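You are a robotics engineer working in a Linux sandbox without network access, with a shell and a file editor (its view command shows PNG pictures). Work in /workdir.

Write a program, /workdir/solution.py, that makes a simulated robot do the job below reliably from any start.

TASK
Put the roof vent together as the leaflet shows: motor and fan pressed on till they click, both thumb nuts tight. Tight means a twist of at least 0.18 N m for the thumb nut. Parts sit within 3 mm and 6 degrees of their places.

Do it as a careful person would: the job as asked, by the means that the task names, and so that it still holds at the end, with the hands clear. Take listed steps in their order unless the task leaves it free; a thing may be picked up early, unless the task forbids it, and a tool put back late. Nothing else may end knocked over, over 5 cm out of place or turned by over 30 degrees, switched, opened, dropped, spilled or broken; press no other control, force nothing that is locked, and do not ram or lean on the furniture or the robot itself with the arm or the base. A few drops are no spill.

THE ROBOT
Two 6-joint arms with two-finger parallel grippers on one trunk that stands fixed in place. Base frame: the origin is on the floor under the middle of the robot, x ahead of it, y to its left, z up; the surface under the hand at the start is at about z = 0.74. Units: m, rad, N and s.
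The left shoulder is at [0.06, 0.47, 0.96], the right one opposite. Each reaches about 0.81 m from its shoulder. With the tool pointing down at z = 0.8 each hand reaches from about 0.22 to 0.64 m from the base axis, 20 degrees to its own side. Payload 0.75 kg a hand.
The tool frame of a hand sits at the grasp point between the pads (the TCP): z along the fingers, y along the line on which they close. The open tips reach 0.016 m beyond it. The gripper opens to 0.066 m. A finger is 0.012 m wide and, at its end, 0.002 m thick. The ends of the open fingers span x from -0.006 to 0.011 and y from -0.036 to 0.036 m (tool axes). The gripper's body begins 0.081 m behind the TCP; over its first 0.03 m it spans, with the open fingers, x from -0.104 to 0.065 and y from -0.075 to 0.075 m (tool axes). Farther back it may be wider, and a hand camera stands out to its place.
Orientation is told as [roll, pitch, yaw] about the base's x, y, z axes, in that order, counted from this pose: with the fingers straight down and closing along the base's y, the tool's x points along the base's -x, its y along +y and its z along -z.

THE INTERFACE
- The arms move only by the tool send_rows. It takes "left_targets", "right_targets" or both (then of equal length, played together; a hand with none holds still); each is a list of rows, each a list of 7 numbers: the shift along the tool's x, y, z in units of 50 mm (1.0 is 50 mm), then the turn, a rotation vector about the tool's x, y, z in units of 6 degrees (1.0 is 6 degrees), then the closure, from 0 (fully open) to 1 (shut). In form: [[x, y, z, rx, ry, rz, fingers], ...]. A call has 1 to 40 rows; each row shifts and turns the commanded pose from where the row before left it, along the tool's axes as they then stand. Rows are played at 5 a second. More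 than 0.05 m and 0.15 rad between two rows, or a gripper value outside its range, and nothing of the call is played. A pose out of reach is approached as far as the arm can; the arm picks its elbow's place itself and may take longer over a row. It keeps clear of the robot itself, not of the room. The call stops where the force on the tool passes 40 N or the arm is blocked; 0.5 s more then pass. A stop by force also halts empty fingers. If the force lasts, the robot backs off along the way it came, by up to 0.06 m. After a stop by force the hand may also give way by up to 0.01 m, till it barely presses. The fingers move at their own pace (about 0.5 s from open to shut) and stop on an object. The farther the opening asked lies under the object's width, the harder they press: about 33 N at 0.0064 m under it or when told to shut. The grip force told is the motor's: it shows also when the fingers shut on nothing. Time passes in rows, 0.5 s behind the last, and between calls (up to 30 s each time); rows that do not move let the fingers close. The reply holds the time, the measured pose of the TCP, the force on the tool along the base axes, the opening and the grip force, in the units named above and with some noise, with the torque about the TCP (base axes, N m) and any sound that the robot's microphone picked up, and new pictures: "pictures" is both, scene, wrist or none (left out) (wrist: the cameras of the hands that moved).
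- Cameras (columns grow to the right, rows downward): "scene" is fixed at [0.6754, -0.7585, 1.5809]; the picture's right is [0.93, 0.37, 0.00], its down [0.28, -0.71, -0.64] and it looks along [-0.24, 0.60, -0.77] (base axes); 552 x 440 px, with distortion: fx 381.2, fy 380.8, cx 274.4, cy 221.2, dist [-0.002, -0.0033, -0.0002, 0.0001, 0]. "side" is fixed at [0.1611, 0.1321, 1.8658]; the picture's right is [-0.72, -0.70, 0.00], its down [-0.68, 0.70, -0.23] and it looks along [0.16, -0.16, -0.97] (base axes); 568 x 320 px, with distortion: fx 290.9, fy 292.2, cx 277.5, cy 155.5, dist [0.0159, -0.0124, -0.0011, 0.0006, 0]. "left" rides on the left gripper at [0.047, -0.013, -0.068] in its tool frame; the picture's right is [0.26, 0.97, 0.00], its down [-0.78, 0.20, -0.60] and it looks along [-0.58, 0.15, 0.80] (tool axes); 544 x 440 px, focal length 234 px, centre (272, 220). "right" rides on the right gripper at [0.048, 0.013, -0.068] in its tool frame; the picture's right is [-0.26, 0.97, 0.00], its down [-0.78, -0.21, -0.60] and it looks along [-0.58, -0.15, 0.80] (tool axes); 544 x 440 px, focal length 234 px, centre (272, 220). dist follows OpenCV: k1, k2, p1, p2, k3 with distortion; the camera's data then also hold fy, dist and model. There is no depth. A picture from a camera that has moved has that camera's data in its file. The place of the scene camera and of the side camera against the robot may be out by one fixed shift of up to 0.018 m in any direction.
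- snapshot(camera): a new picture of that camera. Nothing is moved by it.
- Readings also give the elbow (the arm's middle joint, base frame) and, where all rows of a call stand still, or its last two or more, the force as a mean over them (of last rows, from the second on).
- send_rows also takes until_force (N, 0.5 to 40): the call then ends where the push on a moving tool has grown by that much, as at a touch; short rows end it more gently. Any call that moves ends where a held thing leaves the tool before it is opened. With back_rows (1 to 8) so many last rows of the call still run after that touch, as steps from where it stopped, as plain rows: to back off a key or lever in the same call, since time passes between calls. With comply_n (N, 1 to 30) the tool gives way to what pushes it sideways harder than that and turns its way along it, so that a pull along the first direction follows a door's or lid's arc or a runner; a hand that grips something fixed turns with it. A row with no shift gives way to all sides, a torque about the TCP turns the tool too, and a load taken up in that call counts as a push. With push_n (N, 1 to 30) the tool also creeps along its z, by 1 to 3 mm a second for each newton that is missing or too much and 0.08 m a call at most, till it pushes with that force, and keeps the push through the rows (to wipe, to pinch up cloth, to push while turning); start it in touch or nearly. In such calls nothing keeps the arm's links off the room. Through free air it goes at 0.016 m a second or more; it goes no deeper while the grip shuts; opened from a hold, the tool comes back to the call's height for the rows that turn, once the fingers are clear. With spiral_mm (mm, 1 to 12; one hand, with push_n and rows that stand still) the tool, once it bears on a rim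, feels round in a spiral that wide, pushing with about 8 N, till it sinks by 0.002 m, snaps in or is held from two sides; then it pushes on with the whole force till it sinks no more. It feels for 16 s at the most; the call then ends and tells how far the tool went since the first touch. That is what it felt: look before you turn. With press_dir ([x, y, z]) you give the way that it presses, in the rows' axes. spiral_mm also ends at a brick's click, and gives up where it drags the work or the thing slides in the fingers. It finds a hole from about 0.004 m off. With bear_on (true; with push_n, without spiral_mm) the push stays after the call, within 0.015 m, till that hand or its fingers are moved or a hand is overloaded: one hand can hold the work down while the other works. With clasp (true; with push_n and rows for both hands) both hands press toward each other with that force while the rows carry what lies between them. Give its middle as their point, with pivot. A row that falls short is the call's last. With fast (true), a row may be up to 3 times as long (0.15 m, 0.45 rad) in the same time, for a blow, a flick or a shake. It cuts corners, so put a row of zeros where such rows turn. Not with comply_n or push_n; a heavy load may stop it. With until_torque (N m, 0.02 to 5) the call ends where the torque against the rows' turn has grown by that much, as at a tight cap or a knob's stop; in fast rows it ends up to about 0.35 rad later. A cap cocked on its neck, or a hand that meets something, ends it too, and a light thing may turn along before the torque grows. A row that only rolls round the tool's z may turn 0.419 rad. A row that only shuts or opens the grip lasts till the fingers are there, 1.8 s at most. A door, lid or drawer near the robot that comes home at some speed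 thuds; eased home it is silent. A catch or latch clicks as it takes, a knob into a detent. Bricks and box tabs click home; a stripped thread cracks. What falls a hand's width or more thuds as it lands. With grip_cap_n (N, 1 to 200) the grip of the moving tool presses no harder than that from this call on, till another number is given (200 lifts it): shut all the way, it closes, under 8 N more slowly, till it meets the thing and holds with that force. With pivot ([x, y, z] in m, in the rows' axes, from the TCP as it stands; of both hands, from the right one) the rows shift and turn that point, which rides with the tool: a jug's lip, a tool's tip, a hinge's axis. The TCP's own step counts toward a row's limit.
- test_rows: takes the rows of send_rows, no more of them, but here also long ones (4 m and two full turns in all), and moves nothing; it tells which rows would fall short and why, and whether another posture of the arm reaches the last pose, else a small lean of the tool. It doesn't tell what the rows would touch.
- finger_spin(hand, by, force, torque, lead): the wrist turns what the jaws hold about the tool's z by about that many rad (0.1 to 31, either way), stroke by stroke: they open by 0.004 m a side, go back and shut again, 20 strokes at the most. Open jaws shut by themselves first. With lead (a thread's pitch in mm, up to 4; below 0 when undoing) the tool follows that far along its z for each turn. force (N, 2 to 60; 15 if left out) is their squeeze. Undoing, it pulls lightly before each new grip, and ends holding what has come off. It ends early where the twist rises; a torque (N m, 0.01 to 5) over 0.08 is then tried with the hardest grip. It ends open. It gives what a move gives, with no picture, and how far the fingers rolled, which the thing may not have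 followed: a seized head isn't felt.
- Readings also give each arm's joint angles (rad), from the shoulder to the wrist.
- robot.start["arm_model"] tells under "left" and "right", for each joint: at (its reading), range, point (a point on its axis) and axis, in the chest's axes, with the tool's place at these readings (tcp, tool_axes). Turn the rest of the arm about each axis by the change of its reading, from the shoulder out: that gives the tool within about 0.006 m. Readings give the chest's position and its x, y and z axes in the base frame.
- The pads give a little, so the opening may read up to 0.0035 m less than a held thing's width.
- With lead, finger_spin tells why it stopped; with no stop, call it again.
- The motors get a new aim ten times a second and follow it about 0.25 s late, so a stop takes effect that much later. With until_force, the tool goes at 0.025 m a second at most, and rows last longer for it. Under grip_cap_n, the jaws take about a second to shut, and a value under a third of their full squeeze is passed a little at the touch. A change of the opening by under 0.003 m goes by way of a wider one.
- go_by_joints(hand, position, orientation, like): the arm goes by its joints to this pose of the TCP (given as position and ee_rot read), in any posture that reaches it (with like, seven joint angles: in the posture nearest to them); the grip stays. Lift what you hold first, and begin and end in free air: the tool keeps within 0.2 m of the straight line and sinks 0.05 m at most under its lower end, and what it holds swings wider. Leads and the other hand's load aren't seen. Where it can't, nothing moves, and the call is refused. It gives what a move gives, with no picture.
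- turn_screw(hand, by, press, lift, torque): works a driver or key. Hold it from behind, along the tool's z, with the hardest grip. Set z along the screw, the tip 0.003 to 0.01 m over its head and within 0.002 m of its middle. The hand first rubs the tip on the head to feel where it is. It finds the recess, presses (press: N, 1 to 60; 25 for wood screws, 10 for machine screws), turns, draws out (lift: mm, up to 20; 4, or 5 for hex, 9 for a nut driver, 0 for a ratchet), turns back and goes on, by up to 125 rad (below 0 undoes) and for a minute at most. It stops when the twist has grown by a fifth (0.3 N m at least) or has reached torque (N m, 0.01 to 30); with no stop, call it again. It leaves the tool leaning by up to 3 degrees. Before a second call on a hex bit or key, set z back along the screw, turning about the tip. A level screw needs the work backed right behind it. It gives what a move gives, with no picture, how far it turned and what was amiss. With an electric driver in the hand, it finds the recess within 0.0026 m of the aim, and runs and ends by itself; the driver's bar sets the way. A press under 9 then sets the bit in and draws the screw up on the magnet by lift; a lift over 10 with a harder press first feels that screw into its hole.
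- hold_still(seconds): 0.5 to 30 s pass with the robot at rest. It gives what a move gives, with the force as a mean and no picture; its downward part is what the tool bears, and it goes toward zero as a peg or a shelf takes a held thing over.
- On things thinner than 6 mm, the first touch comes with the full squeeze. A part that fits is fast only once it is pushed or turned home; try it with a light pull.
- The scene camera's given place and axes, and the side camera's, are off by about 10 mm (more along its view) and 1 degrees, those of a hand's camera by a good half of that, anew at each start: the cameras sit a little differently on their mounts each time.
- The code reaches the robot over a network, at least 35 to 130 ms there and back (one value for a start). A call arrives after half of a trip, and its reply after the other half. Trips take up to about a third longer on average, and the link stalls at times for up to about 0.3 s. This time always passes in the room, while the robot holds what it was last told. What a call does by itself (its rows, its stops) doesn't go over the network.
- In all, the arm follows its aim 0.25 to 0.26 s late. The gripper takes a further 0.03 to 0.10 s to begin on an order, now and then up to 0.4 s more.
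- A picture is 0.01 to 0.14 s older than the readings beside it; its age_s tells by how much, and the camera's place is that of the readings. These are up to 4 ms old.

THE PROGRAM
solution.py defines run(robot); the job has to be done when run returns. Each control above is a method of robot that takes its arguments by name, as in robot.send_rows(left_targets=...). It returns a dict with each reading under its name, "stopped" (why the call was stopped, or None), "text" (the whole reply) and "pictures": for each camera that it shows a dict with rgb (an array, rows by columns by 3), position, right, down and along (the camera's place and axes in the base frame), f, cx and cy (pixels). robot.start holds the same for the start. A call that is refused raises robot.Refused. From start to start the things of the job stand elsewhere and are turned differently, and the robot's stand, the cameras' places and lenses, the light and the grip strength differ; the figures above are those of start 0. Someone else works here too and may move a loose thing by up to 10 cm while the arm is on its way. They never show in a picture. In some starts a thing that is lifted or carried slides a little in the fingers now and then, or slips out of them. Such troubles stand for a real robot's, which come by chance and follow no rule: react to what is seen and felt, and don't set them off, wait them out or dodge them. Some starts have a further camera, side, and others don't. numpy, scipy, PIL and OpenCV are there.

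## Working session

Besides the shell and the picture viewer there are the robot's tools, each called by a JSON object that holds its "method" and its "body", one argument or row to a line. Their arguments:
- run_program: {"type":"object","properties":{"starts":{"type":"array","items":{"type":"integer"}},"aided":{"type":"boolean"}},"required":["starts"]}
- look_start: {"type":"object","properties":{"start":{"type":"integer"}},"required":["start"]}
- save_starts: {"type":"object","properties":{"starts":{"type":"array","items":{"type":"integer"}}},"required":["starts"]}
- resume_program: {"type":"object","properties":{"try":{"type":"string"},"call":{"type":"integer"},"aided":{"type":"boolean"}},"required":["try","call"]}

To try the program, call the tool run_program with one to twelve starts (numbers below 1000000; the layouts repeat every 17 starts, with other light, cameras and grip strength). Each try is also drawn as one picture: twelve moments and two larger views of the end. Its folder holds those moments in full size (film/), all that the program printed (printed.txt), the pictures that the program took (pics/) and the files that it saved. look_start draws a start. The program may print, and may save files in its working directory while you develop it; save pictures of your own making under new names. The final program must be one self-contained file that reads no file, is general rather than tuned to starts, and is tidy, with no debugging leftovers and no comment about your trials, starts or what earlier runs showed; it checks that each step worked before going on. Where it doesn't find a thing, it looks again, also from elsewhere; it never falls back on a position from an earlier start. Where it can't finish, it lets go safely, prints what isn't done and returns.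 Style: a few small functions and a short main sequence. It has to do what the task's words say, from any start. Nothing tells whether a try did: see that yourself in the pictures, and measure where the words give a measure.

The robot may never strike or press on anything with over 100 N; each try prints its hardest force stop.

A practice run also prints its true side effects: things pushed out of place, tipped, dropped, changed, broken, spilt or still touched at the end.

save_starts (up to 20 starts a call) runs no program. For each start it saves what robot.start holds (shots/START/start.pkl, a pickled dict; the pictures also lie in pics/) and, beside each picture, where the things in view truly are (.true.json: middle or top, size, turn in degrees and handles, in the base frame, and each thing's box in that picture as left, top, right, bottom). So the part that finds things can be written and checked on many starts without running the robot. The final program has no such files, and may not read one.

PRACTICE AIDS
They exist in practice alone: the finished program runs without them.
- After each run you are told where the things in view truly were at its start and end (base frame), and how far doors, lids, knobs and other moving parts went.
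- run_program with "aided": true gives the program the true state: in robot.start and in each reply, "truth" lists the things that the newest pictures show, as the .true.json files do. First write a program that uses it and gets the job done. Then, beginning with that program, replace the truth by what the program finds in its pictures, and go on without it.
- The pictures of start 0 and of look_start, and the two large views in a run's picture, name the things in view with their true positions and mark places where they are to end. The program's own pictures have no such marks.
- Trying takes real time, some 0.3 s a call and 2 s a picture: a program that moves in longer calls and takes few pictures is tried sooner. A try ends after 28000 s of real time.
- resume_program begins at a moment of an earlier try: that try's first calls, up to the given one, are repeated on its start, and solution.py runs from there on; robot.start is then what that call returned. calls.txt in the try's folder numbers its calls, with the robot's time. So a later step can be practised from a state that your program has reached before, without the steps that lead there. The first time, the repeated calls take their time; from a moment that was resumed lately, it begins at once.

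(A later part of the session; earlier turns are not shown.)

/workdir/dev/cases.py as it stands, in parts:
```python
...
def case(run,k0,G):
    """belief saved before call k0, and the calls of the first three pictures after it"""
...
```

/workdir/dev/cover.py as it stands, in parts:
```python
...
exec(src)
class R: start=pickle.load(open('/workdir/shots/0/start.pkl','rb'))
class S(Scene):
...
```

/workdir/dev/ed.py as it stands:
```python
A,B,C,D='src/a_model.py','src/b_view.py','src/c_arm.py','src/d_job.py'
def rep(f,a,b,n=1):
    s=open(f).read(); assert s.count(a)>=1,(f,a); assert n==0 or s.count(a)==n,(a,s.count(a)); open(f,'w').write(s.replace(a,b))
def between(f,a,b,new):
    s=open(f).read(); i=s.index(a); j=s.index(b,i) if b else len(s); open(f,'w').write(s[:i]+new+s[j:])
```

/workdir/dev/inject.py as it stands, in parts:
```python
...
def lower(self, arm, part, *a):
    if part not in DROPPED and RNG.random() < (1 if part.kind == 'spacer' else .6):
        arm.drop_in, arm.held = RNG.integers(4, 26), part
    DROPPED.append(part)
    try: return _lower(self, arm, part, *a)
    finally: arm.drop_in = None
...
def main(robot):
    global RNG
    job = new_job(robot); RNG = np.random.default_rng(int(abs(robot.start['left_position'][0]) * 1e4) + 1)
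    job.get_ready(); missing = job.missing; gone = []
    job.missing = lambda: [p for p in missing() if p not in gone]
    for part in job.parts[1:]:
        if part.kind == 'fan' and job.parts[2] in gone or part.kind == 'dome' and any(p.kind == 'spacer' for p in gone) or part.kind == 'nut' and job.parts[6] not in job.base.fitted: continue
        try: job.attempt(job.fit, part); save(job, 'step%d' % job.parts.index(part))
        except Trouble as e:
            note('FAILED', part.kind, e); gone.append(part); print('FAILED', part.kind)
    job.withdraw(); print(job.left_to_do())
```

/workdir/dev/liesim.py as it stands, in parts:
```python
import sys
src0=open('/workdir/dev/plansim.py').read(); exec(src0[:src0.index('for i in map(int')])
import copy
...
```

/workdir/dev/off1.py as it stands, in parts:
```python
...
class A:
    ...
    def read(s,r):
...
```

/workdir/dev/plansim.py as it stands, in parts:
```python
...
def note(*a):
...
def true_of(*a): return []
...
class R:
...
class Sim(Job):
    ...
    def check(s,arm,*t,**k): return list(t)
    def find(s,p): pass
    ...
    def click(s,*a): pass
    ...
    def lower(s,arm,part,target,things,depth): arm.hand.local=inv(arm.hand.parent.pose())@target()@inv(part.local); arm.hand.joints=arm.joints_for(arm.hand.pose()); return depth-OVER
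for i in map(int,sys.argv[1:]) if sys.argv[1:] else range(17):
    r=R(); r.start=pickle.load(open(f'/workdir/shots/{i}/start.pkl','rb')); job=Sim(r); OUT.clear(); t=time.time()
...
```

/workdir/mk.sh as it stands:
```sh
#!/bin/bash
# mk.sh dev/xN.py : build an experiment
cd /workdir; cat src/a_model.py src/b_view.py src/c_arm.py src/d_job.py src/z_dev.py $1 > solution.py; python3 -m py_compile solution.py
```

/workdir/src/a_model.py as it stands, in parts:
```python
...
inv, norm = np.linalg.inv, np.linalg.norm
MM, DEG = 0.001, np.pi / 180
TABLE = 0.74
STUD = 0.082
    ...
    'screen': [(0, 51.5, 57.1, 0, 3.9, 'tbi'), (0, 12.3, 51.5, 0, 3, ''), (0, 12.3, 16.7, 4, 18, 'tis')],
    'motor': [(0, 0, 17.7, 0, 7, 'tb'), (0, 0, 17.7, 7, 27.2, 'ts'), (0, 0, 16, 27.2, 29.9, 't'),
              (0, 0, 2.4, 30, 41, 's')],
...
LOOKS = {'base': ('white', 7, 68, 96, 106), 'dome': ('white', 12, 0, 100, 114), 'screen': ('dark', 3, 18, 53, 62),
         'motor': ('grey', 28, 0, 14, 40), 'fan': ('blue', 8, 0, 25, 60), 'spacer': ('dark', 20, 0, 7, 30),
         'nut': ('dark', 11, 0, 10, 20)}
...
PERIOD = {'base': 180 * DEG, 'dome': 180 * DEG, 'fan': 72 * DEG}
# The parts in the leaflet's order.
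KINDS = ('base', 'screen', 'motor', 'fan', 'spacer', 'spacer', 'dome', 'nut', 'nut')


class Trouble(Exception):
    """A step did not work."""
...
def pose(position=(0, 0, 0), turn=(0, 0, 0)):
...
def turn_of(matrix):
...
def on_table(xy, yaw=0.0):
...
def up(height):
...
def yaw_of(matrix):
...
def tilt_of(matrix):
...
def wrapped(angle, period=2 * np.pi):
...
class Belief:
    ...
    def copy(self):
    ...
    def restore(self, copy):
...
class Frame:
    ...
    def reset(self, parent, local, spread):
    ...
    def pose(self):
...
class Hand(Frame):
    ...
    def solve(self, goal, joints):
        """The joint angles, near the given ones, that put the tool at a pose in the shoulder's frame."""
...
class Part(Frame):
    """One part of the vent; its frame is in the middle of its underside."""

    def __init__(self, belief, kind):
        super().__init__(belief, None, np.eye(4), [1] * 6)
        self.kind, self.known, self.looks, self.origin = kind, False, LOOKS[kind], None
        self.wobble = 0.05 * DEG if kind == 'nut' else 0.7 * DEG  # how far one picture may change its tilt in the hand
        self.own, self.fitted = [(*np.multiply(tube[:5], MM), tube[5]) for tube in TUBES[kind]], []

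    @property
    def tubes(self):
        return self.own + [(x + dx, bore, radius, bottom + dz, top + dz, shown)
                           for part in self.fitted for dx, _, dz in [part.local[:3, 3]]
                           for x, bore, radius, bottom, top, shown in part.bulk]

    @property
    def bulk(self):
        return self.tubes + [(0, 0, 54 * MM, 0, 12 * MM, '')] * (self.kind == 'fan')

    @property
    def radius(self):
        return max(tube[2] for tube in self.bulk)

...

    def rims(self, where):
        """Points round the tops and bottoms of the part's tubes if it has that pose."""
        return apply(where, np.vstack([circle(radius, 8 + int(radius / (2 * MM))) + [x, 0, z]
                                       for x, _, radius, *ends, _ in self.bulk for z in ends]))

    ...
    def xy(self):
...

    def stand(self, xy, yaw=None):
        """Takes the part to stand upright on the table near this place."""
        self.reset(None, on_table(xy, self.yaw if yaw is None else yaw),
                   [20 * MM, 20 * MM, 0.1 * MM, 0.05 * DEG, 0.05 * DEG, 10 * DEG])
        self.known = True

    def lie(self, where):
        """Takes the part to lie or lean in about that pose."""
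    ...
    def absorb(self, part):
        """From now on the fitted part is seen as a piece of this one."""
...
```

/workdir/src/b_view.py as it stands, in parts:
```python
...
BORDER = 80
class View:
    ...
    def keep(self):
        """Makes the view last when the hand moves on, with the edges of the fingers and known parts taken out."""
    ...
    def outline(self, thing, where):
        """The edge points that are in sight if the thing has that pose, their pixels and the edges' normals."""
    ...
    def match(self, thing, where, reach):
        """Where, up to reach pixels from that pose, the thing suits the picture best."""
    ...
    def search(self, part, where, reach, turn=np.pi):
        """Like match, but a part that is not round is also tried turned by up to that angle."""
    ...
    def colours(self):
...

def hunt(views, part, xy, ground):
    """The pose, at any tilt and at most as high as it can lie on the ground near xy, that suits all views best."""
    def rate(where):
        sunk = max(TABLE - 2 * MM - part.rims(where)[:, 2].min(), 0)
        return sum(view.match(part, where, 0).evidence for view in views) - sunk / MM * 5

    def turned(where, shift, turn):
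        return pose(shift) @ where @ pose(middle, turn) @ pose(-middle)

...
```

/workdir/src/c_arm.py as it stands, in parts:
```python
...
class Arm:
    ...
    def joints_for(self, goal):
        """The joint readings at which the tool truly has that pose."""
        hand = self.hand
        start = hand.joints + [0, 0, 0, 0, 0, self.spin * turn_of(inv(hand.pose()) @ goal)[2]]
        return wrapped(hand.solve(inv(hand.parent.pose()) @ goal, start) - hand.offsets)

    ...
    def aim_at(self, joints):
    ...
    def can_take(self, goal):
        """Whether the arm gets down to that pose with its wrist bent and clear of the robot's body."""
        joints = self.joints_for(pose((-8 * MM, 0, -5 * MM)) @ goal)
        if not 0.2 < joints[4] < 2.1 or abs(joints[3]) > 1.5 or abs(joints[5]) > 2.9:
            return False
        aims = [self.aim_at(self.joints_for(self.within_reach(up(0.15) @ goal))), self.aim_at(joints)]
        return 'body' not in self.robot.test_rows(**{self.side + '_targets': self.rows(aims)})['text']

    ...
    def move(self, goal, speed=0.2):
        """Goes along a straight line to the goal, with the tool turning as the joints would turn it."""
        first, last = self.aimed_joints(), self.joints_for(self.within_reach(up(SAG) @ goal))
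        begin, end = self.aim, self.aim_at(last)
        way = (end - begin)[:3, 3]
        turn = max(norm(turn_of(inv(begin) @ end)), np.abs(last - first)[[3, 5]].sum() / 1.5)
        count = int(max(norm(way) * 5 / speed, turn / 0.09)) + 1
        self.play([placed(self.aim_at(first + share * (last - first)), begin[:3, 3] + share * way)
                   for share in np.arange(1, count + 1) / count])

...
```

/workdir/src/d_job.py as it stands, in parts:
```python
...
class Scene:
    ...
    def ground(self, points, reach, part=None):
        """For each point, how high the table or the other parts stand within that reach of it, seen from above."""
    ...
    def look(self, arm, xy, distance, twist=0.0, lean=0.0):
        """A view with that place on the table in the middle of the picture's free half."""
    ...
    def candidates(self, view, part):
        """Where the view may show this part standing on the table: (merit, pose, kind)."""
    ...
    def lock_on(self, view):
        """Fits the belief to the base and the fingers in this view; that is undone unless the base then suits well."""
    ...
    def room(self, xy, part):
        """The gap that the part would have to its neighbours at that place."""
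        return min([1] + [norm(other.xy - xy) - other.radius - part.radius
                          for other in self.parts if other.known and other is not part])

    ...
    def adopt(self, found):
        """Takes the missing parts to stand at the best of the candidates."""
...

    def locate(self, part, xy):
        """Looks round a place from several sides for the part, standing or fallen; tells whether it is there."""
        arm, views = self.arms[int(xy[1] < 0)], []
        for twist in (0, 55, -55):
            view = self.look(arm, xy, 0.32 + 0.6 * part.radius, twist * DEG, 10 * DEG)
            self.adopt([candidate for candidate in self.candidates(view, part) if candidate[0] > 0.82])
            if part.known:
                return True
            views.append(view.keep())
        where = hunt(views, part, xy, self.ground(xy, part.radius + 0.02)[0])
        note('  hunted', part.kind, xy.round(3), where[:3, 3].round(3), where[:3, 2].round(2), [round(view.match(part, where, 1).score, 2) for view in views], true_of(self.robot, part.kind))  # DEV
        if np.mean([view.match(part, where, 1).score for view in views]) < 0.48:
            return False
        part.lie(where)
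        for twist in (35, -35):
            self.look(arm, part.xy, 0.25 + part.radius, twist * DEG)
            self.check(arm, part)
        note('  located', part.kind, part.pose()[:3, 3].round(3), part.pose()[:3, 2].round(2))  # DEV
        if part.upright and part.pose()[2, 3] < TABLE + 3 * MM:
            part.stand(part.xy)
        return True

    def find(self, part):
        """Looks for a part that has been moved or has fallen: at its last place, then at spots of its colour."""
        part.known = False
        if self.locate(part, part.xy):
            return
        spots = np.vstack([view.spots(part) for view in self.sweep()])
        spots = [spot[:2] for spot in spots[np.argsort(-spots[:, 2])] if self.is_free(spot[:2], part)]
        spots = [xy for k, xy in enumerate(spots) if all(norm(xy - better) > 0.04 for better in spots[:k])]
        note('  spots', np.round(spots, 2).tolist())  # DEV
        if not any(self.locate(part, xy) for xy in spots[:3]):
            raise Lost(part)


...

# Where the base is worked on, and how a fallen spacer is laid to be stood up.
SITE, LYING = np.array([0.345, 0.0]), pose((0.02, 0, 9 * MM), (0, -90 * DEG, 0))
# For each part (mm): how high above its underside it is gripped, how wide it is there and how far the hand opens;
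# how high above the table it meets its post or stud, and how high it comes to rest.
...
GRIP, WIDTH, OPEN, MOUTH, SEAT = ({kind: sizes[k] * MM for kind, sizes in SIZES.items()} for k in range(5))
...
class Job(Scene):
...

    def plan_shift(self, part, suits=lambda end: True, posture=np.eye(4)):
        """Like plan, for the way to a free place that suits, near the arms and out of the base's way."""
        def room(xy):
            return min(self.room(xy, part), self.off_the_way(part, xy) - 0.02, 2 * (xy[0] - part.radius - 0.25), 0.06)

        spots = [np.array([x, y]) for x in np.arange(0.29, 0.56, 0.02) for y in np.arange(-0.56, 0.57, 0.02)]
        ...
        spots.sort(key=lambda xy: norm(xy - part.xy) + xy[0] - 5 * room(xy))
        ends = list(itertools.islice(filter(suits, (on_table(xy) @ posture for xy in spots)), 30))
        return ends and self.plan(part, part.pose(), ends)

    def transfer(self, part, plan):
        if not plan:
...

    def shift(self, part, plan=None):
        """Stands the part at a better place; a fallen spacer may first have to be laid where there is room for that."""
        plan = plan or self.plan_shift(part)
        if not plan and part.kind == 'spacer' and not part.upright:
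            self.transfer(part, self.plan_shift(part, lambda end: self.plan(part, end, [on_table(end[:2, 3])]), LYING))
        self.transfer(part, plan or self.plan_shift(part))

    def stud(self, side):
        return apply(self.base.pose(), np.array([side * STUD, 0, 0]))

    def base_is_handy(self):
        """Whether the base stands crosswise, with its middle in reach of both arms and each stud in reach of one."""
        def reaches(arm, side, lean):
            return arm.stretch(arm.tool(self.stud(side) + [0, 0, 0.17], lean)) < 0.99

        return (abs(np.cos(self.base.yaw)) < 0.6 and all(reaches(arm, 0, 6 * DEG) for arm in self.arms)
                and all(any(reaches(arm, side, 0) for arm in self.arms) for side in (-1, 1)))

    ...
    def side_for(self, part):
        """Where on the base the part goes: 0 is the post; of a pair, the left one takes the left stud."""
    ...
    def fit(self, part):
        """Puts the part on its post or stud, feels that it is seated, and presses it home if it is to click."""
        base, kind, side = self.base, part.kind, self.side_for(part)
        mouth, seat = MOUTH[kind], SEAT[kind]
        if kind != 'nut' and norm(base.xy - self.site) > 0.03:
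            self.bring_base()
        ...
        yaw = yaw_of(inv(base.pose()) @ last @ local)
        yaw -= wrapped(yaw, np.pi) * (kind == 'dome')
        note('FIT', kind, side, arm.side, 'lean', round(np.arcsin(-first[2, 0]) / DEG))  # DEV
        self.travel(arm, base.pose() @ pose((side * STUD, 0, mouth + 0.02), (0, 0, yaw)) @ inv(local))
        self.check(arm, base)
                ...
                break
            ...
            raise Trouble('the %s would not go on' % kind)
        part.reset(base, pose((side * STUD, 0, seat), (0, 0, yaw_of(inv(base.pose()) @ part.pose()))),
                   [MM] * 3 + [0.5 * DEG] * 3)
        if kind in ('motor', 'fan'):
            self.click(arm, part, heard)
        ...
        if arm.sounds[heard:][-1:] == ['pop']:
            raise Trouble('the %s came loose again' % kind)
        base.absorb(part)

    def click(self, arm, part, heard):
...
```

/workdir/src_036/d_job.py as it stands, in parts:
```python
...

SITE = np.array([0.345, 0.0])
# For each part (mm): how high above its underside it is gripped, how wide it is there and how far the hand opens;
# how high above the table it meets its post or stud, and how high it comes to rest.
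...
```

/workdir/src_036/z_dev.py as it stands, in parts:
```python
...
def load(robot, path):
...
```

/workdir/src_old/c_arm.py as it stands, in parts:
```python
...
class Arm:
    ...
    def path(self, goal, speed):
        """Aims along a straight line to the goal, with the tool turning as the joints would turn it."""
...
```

View /workdir/view/a.png

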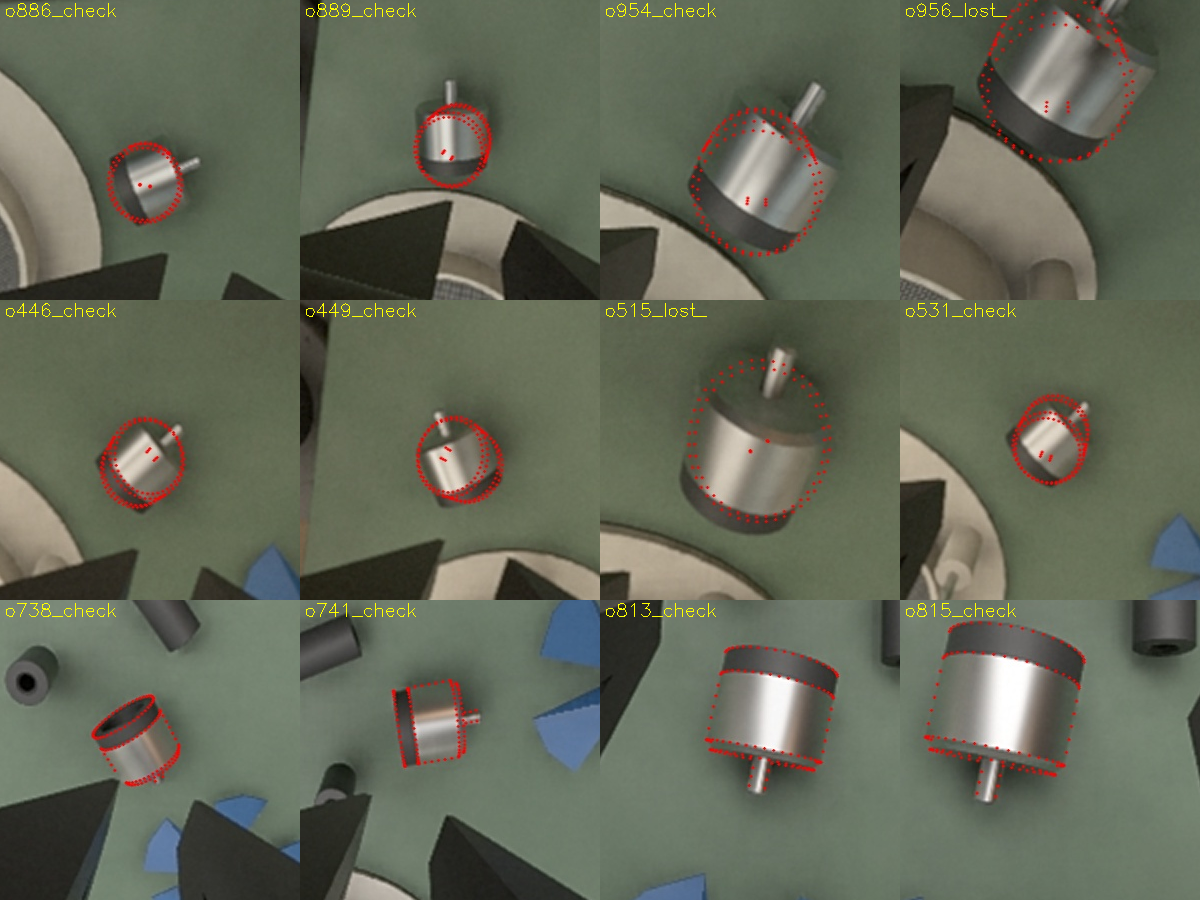

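```bash
cd /workdir && python3 - <<'EOF'
import sys; sys.path.insert(0,'dev')
from ed import *
rep(A,"""'motor': [(0, 0, 17.7, 0, 7, 'tb'),""","""'motor': [(0, 12.3, 17.7, 0, 7, 'tbj'),""")
EOF
cat > /tmp/t.py <<'EOF'
import sys,time; sys.path.insert(0,'/workdir/dev'); from cases import *
np.set_printoptions(suppress=True,linewidth=170); G=off.env(); globals().update({k:v for k,v in G.items() if k not in('run','note','cv2','re')})
C=[(0,442,'fan','seat'),(0,630,'spacer','lie'),(1,648,'spacer','seat'),(1,1364,'spacer','gone'),(2,874,'spacer','seat'),(3,296,'screen','t19'),(3,878,'spacer','lie'),(3,1464,'spacer','lie'),(3,2275,'nut','t34'),(4,811,'spacer','lie193'),(5,569,'screen','t20'),(5,871,'motor','lie'),(5,1352,'spacer','far'),(5,1668,'dome','t3'),(5,2962,'nut','edge'),(6,660,'spacer','ring'),(7,547,'fan','flip'),(7,906,'spacer','seat'),(8,721,'motor','lie'),(8,1251,'spacer','seat'),(9,430,'motor','lie'),(10,672,'fan','t28'),(10,967,'spacer','seat'),(11,718,'motor','ring'),(11,1100,'spacer','far')]
for st,k0,kind,what in C[int(sys.argv[1])::2]:
    L,job,view,ks=case('038_start%d'%st,k0,G); b=job.base
    h=[l for l in open('/workdir/runs/038_start%d/notes.txt'%st) if 'hunted' in l and int(l.split()[0][1:])>k0][0]; xy=np.array(re.search(r'\[(.*?)\]',h)[1].split(),float)
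    f=[l for l in open('/workdir/runs/038_start%d/notes.txt'%st) if l.split()[1:2]==['FIT'] and int(l.split()[0][1:])<k0]
    cand=[p for p in job.parts if p.kind==kind and p not in b.fitted]; part=cand[0]; part.known=False
    views=[view(k)[1].keep() for k in ks[:3]]
    sc=lambda w:np.mean([v.match(part,w,1).score for v in views]); ev=lambda w:sum(v.match(part,w,0).evidence for v in views)
    def col(w):
        o=[]
        for v in views:
            px=v.outline(part,w)[1]
            if len(px)>5:
                m=np.zeros(v.size[::-1],np.uint8); cv2.fillConvexPoly(m,cv2.convexHull(np.int32(px)),1); o.append(v.colours()[part.looks[0]][m>0].mean())
        return np.mean(o or [0])
    seats=[b.pose()@pose((s*STUD,0,SEAT[kind]),(0,0,a)) for s in ((-1,1) if kind in('spacer','nut') else (0,)) for a in np.arange(0,PERIOD.get(kind,DEG),3*DEG)]
    seat=max(seats,key=sc); s='seat %.2f c%.1f'%(sc(seat),col(seat))
    if kind in('spacer','motor'):
        lying=pose((0,0,part.radius),(0,np.pi/2,0))@pose((0,0,-part.height/2))
        T=[v.match(part,v.match(part,on_table(xy,a)@lying,BORDER).pose,4).pose for v in views for a in np.arange(0,360,6)*DEG]
        w=max(T,key=ev); s+=' | lie %.2f e%d c%.1f'%(sc(w),ev(w),col(w))
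    w=hunt(views,part,xy,job.ground(xy,part.radius+.02)[0]); s+=' | hunt %.2f e%d c%.1f t%d'%(sc(w),ev(w),col(w),tilt_of(w)/DEG)
    print(st,k0,kind,what,':',s,flush=True)
EOF
(python3 /tmp/t.py 0 > /tmp/p1.txt 2>&1 & python3 /tmp/t.py 1 > /tmp/p2.txt 2>&1; wait); cat /tmp/p1.txt /tmp/p2.txt | sort -k4,4
```

```text
5 2962 nut edge : seat 0.06 c0.7 | hunt 0.66 e83 c0.7 t4
11 1100 spacer far : seat 0.13 c0.5 | lie 0.43 e22 c1.0 | hunt 0.51 e52 c1.0 t35
5 1352 spacer far : seat 0.13 c0.4 | lie 0.36 e13 c0.6 | hunt 0.41 e30 c0.9 t97
7 547 fan flip : seat 0.17 c0.0 | hunt 0.60 e139 c0.5 t1
1 1364 spacer gone : seat 0.20 c0.8 | lie 0.17 e11 c0.8 | hunt 0.43 e26 c0.3 t61
0 630 spacer lie : seat 0.08 c0.6 | lie 0.72 e102 c0.7 | hunt 0.72 e104 c0.7 t92
3 1464 spacer lie : seat 0.11 c0.4 | lie 0.62 e79 c0.7 | hunt 0.63 e84 c0.8 t89
3 878 spacer lie : seat 0.09 c0.5 | lie 0.70 e100 c0.7 | hunt 0.73 e106 c0.7 t92
5 871 motor lie : seat 0.08 c0.6 | lie 0.56 e116 c0.5 | hunt 0.58 e129 c0.5 t3
8 721 motor lie : seat 0.06 c0.5 | lie 0.62 e156 c0.4 | hunt 0.66 e182 c0.4 t94
9 430 motor lie : seat 0.04 c0.3 | lie 0.61 e129 c0.5 | hunt 0.61 e143 c0.6 t29
4 811 spacer lie193 : seat 0.15 c0.3 | lie 0.30 e5 c0.6 | hunt 0.53 e50 c0.4 t65
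11 718 motor ring : seat 0.14 c1.0 | lie 0.51 e81 c0.9 | hunt 0.52 e106 c0.9 t6
6 660 spacer ring : seat 0.17 c0.5 | lie 0.35 e14 c0.5 | hunt 0.59 e49 c0.7 t55
0 442 fan seat : seat 0.46 c0.5 | hunt 0.47 e87 c0.5 t3
1 648 spacer seat : seat 0.22 c0.9 | lie 0.38 e16 c0.3 | hunt 0.54 e58 c0.2 t102
10 967 spacer seat : seat 0.36 c0.9 | lie 0.46 e24 c0.9 | hunt 0.55 e46 c0.9 t112
2 874 spacer seat : seat 0.26 c0.9 | lie 0.36 e11 c0.9 | hunt 0.39 e28 c0.5 t79
7 906 spacer seat : seat 0.36 c0.8 | lie 0.40 e19 c0.9 | hunt 0.44 e33 c1.0 t108
8 1251 spacer seat : seat 0.23 c0.9 | lie 0.36 e21 c0.1 | hunt 0.46 e26 c0.9 t72
3 296 screen t19 : seat 0.09 c0.1 | hunt 0.50 e227 c1.0 t16
5 569 screen t20 : seat 0.10 c0.3 | hunt 0.58 e299 c0.9 t17
10 672 fan t28 : seat 0.18 c0.0 | hunt 0.52 e102 c0.5 t27
5 1668 dome t3 : seat 0.13 c0.2 | hunt 0.76 e309 c1.0 t2
3 2275 nut t34 : seat 0.10 c0.3 | hunt 0.57 e63 c0.9 t33
```

```bash
cd /workdir && cat > /tmp/e.py <<'EOF'
import sys; sys.path.insert(0,'dev')
from ed import *
# H
rep(C,'''        way = (end - begin)[:3, 3]
        turn = max(norm(turn_of(inv(begin) @ end)), np.abs(last - first)[[3, 5]].sum() / 1.5)
''','''        way, poses = (end - begin)[:3, 3], [self.aim_at(joints) for joints in np.linspace(first, last, 9)]
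        turn = max(8 * norm(turn_of(inv(before) @ after)) for before, after in zip(poses, poses[1:]))
        turn = max(turn, np.abs(last - first)[[3, 5]].sum() / 1.5)
''')
rep(C,'''        return wrapped(hand.solve(inv(hand.parent.pose()) @ goal, start) - hand.offsets)''','''        return wrapped(hand.solve(inv(hand.parent.pose()) @ goal, start) - hand.offsets).clip(-2.95, 2.95)''')
rep(C,'abs(joints[5]) > 2.9:','abs(joints[5]) > 2.8:')
# lying
rep(A,'''        self.kind, self.known, self.looks, self.origin = kind, False, LOOKS[kind], None
''','''        self.kind, self.known, self.looks, self.origin, self.seat = kind, False, LOOKS[kind], None, None
''')
rep(A,'''    def rims(self, where):''','''    @property
    def on_side(self):
        """The part's pose when it lies on its side with its middle over the origin."""
        return pose((self.height / 2, 0, self.radius), (0, -90 * DEG, 0))

    def rims(self, where):''')
rep(B,'''def hunt(views, part, xy, ground):''','''def mean_score(views, part, where):
    return np.mean([view.match(part, where, 1).score for view in views])


def hunt_on_side(views, part, xy):
    """The pose, on its side on the table near xy, that suits all views best."""
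    tries = [view.match(part, view.match(part, on_table(xy, yaw) @ part.on_side, BORDER).pose, 4).pose
             for view in views for yaw in np.arange(0, 360, 5) * DEG]
    return max(tries, key=lambda where: sum(view.match(part, where, 0).evidence for view in views))


def hunt(views, part, xy, ground):''')
between(D,'    def locate(self','    def find(self','''    def is_seated(self, view, part, xy):
        """Whether the view shows that the part, let fall at xy, has dropped onto its seat."""
        if part.seat is None or norm((self.base.pose() @ part.seat)[:2, 3] - xy) > 0.04 or not self.lock_on(view):
            return False
        seen = view.search(part, self.base.pose() @ part.seat, 1)
        note('  seat?', round(seen.score, 2), true_of(self.robot, part.kind))  # DEV
        if seen.score > 0.62:
            self.seat(part, yaw_of(seen.pose))
        return part.known

    def seat(self, part, yaw):
        """Takes the part to rest on its seat, turned by that angle."""
        part.reset(self.base, pose(part.seat[:3, 3], (0, 0, yaw - self.base.yaw)), [MM] * 3 + [0.5 * DEG] * 3)
        part.known = True

    def locate(self, part, xy):
        """Looks round a place from several sides for the part, standing or fallen; tells whether it is there."""
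        arm, views = self.arms[int(xy[1] < 0)], []
        for twist in (0, 55, -55):
            view = self.look(arm, xy, 0.32 + 0.6 * part.radius, twist * DEG, 10 * DEG)
            self.adopt([candidate for candidate in self.candidates(view, part) if candidate[0] > 0.82])
            if part.known or self.is_seated(view, part, xy):
                return True
            views.append(view.keep())
        poses = [(hunt(views, part, xy, self.ground(xy, part.radius + 0.02)[0]), 0)]
        poses += [(hunt_on_side(views, part, xy), 0.06)] if part.kind in ('motor', 'spacer') else []
        where, _ = max(poses, key=lambda one: mean_score(views, part, one[0]) + one[1])
        note('  hunted', part.kind, xy.round(3), where[:3, 3].round(3), where[:3, 2].round(2), [float(round(mean_score(views, part, w), 2)) for w in [where] + [p[0] for p in poses]], true_of(self.robot, part.kind))  # DEV
        return mean_score(views, part, where) > 0.47 and self.confirm(arm, part, where)

    def confirm(self, arm, part, where):
        """Whether closer looks also show the fallen part in that pose."""
        before = self.belief.copy()
        part.lie(where)
        try:
            for twist in (35, -35):
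                self.look(arm, part.xy, 0.25 + part.radius, twist * DEG)
                self.check(arm, part)
        except Lost:
            self.belief.restore(before)
            arm.note(arm.reply)
            return False
        note('  located', part.kind, part.pose()[:3, 3].round(3), part.pose()[:3, 2].round(2))  # DEV
        if part.upright and part.pose()[2, 3] < TABLE + 3 * MM:
            part.stand(part.xy)
        return True

''')
rep(D,'''# Where the base is worked on, and how a fallen spacer is laid to be stood up.
SITE, LYING = np.array([0.345, 0.0]), pose((0.02, 0, 9 * MM), (0, -90 * DEG, 0))
''','''SITE = np.array([0.345, 0.0])
''')
between(D,'    def shift(self','    def stud(self','''    def shift(self, part, plan=None):
        """Stands the part at a better place; if need be, it is first laid there, or a neighbour is moved away."""
        for _ in range(4):
            plan = plan or self.plan_shift(part)
            if plan:
                return self.transfer(part, plan)
            laying = tilt_of(part.pose()) > 60 * DEG and self.plan_shift(
                part, lambda end: self.plan(part, end, [on_table(end[:2, 3])]), part.on_side)
            others = [other for other in self.parts[1:] if other.known and other is not part]
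            other = min(others, key=lambda other: norm(other.xy - part.xy) - other.radius, default=None)
            if laying or not other or norm(other.xy - part.xy) > other.radius + part.radius + 0.06:
                self.transfer(part, laying)
            else:
                self.transfer(other, self.plan_shift(other))
        raise Trouble('the %s could not be stood up' % part.kind)

''')
rep(D,'''                part.stand(part.xy)
            if arm.closure == 1:''','''                part.stand(part.xy)
                part.known = False
            if arm.closure == 1:''')
rep(D,'''        """Puts the part on its post or stud, feels that it is seated, and presses it home if it is to click."""
        base, kind, side = self.base, part.kind, self.side_for(part)
        mouth, seat = MOUTH[kind], SEAT[kind]
''','''        if part.parent is not self.base or part.kind in CLICKING:
            self.put_on(part)
        self.base.absorb(part)

    def put_on(self, part):
        """Puts the part on its post or stud, feels that it is seated, and presses it home if it is to click."""
        base, kind, side = self.base, part.kind, self.side_for(part)
        mouth, seat = MOUTH[kind], SEAT[kind]
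''')
rep(D,'''        yaw -= wrapped(yaw, np.pi) * (kind == 'dome')
''','''        yaw -= wrapped(yaw, np.pi) * (kind == 'dome')
        part.seat = pose((side * STUD, 0, seat), (0, 0, yaw))
''')
rep(D,'''        part.reset(base, pose((side * STUD, 0, seat), (0, 0, yaw_of(inv(base.pose()) @ part.pose()))),
                   [MM] * 3 + [0.5 * DEG] * 3)
        if kind in ('motor', 'fan'):''','''        self.seat(part, part.yaw)
        if kind in CLICKING:''')
rep(D,'''            raise Trouble('the %s came loose again' % kind)
        base.absorb(part)
''','''            raise Trouble('the %s came loose again' % kind)
''')
rep(A,''''dome', 'nut', 'nut')
''',''''dome', 'nut', 'nut')
CLICKING = ('motor', 'fan')
''')
rep(A,'''# The parts in the leaflet's order.''','''# The parts in the leaflet's order, and those that click home.''')
EOF
python3 /tmp/e.py; cat > /tmp/m.py <<'EOF'
import sys
src0=open('/workdir/dev/plansim.py').read(); exec(src0[:src0.index('for i in map(int')])
r=R(); r.start=pickle.load(open('/workdir/shots/0/start.pkl','rb')); job=Sim(r); job.base.stand(SITE,np.pi/2); p=job.parts[int(sys.argv[1])]
print('rows y, cols x; number of 12 azimuths feasible / pattern')
for y in (-.2,-.28,-.36,-.44):
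    print(y,end=' ')
    for x in (.31,.39,.47,.55):
        s=''
        for az in np.arange(0,360,30)*DEG:
            p.lie(on_table((x,y),az)@p.on_side); s+='#' if job.plan(p,p.pose(),[on_table((x,y))]) else '.'
        print(s,end='  ')
    print()
EOF
(python3 /tmp/m.py 4 > /tmp/p1.txt 2>&1 & python3 /tmp/m.py 2 > /tmp/p2.txt 2>&1; wait); cat /tmp/p1.txt /tmp/p2.txt
```

```text
rows y, cols x; number of 12 azimuths feasible / pattern
-0.2 ....####..##  #..#####....  #.####...#..  #.###.....##  
-0.28 ...#####.###  ...#########  ..##########  #.###.....##  
-0.36 ...########.  ...#########  ..##########  ..###....###  
-0.44 ............  ..#########.  ..#########.  .####...####  
rows y, cols x; number of 12 azimuths feasible / pattern
-0.2 ....####...#  ...#####....  #..###...#..  #.###.....##  
-0.28 ...#####..##  ...######..#  ...#########  ..###.....##  
-0.36 ............  ...########.  ..##########  ..###....###  
-0.44 ............  ..#########.  ..#########.  ..###...####  
```

```bash
cd /workdir && cat > /tmp/e.py <<'EOF'
import sys; sys.path.insert(0,'dev')
from ed import *
rep(D,'''        before = self.belief.copy()
        part.lie(where)
''','''        part.lie(where)
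''')
rep(D,'''            self.belief.restore(before)
            arm.note(arm.reply)
            return False
''','''            part.known = False
            return False
''')
rep(D,'''suits=lambda end: True, posture=np.eye(4)):''','''suits=lambda end: True, rest=on_table):''')
rep(D,'''(on_table(xy) @ posture for xy in spots)''','''map(rest, spots)''')
between(D,'    def transfer(self','    def transfer(self','''    def plan_laying(self, part):
        """Like plan, for the way of a part on its side to a place and direction in which it can be stood up."""
        return tilt_of(part.pose()) > 60 * DEG and self.plan_shift(
            part, lambda end: self.plan(part, end, [on_table(end[:2, 3])]),
            lambda xy: on_table(xy, -120 * DEG * np.sign(xy[1])) @ part.on_side)

''')
rep(D,'''            laying = tilt_of(part.pose()) > 60 * DEG and self.plan_shift(
                part, lambda end: self.plan(part, end, [on_table(end[:2, 3])]), part.on_side)
''','''            laying = self.plan_laying(part)
''')
P='dev/plansim.py'
EOF
python3 /tmp/e.py; (timeout 570 python3 dev/liesim.py 2 24 > /tmp/p1.txt 2>&1 & timeout 570 python3 dev/plansim.py > /tmp/p2.txt 2>&1; wait); cat /tmp/p1.txt; sed 's/ [0-9]*s$//' /tmp/p2.txt | diff - /tmp/pn.txt
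```

```text
14 [0.34 0.31] 33 room 0.051 ok S>31,34l-42/48/0 FIT ikbad 7 1s
4 [0.52 0.18] 68 room 0.115 ok S>49,16l-42/48/0 FIT ikbad 0 1s
14 [0.33 0.16] 202 room 0.023 FAIL S>29,18l0/0/0 S>29,18l0/0/0 S>29,18l0/0/0 S>29,18l0/0/0 ikbad 916 57s
0 [ 0.4  -0.15] 333 room 0.023 ok S>29,-24r-42/48/0 FIT ikbad 4 7s
3 [0.3  0.38] 245 room 0.282 ok S>33,40l-42/48/0 FIT ikbad 74 4s
8 [0.3  0.12] 310 room 0.022 FAIL  ikbad 112 16s
3 [0.58 0.11] 299 room 0.141 ok S>48,12l18/18/90 S>29,18l-42/48/0 FIT ikbad 38 9s
7 [ 0.29 -0.09] 122 room 0.012 FAIL S>29,-16r0/0/0 S>29,-16r0/0/0 S>29,-16r0/0/0 S>29,-16r0/0/0 ikbad 640 44s
13 [ 0.31 -0.4 ] 14 room 0.126 ok S>31,-34r-38/52/0 FIT ikbad 116 5s
8 [ 0.39 -0.22] 323 room 0.033 ok S>29,-20r-38/52/0 FIT ikbad 4 1s
5 [0.37 0.47] 213 room 0.306 ok S>34,46l2/2/90 S>33,46l-42/48/0 FIT ikbad 694 32s
14 [ 0.23 -0.01] 300 room 0.038 ok S>29,-16r42/-48/0 FIT ikbad 0 2s
6 [0.42 0.44] 270 room 0.160 ok S>33,46l-42/48/0 FIT ikbad 20 2s
1 [ 0.28 -0.13] 248 room 0.057 ok S>28,-16r2/2/90 S>29,-16r-38/52/0 FIT ikbad 114 17s
16 [ 0.24 -0.2 ] 334 room 0.036 ok S>30,-34r-2/-2/90 S>31,-36r-42/48/0 FIT ikbad 320 27s
9 [ 0.36 -0.14] 40 room 0.027 FAIL  ikbad 423 24s
14 [ 0.61 -0.05] 115 room 0.124 FAIL  ikbad 306 16s
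0 [ 0.24 -0.04] 327 room 0.022 FAIL  ikbad 76 8s
7 [ 0.24 -0.29] 203 room 0.071 ok S>28,-32r2/2/90 S>29,-32r-42/48/0 FIT ikbad 510 20s
16 [0.33 0.28] 67 room 0.174 ok S>29,26l-42/48/0 FIT ikbad 6 1s
1 [0.49 0.4 ] 312 room 0.303 ok S>33,42l-42/48/0 FIT ikbad 19 1s
7 [ 0.45 -0.03] 72 room -0.033 FAIL  ikbad 95 8s
13 [ 0.25 -0.25] 223 room 0.022 ok S>28,-16r2/2/90 S>29,-18r-42/48/0 FIT ikbad 289 18s
10 [ 0.3 -0.2] 218 room 0.032 ok S>29,-26r0/0/0 S>46,-14r2/2/90 S>47,-14r42/-48/0 FIT ikbad 289 27s
0.7083333333333334
```

```bash
cd /workdir && cat > /tmp/e.py <<'EOF'
import sys; sys.path.insert(0,'dev')
from ed import *
between(D,'    def shift(self','    def stud(self','''    def shift(self, part, plan=None):
        """Stands the part at a better place; if need be, it is first laid there, or a neighbour is moved away."""
        for _ in range(4):
            plan = plan or self.plan_shift(part)
            if plan:
                return self.transfer(part, plan)
            laying = self.plan_laying(part)
            near = [other for other in self.parts[1:]
                    if other.known and other is not part and self.gap(part, other, other.xy) < 0.06]
            if laying or not near:
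                self.transfer(part, laying)
            else:
                other = min(near, key=lambda other: self.gap(part, other, other.xy))
                self.transfer(other, self.plan_shift(other, lambda end: self.gap(part, other, end[:2, 3]) > 0.1))
        raise Trouble('the %s could not be stood up' % part.kind)

''')
rep(D,'self.gap(part, other, other.xy)','part.gap(other, other.xy)',2)
rep(D,'self.gap(part, other, end[:2, 3])','part.gap(other, end[:2, 3])')
rep(D,'''        return min([1] + [norm(other.xy - xy) - other.radius - part.radius
                          for other in self.parts if other.known and other is not part])''','''        return min([1] + [other.gap(part, xy) for other in self.parts if other.known and other is not part])''')
rep(A,'''    def stand(self''','''    def gap(self, other, xy):
        """The gap that the other part would have to this one at that place."""
        return norm(self.xy - xy) - self.radius - other.radius

    def stand(self''')
rep('dev/inject.py','* 1e4) + 1)','* 1e4) + 2)')
rep('dev/inject.py',"except Trouble as e:","except (Trouble, robot.Refused) as e:")
rep('dev/inject.py',"else .6)","else .8 if part.kind == 'motor' else .45)")
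rep('dev/inj.py',"""ev.append('h%.2f'%np.mean(eval(re.sub(r'np.float\\d+','',re.findall(r'\\] (\\[(?:np.float\\d+\\(.*?\\)|[\\d.]+)(?:, .*?)*?\\]) \\[',m)[-1]))))""","""ev.append('h'+re.findall(r'\\] \\[([\\d.]+), ',m)[0][1:])
                if w[1]=='seat?': ev.append('s'+w[2][1:])""")
EOF
python3 /tmp/e.py; ./mk.sh dev/inject.py; awk 'length>120 && !/# DEV$/ {print FILENAME": "FNR}' src/[a-d]*.py; timeout 300 python3 dev/liesim.py 2 3
```

```text
src/d_job.py: 261
14 [0.34 0.31] 33 room 0.051 ok S>31,34l-42/48/0 FIT ikbad 7 1s
4 [0.52 0.18] 68 room 0.115 ok S>49,16l-42/48/0 FIT ikbad 0 1s
14 [0.33 0.16] 202 room 0.047 ok S>29,34l0/0/0 S>29,18l-42/48/0 FIT ikbad 232 13s
1.0
```

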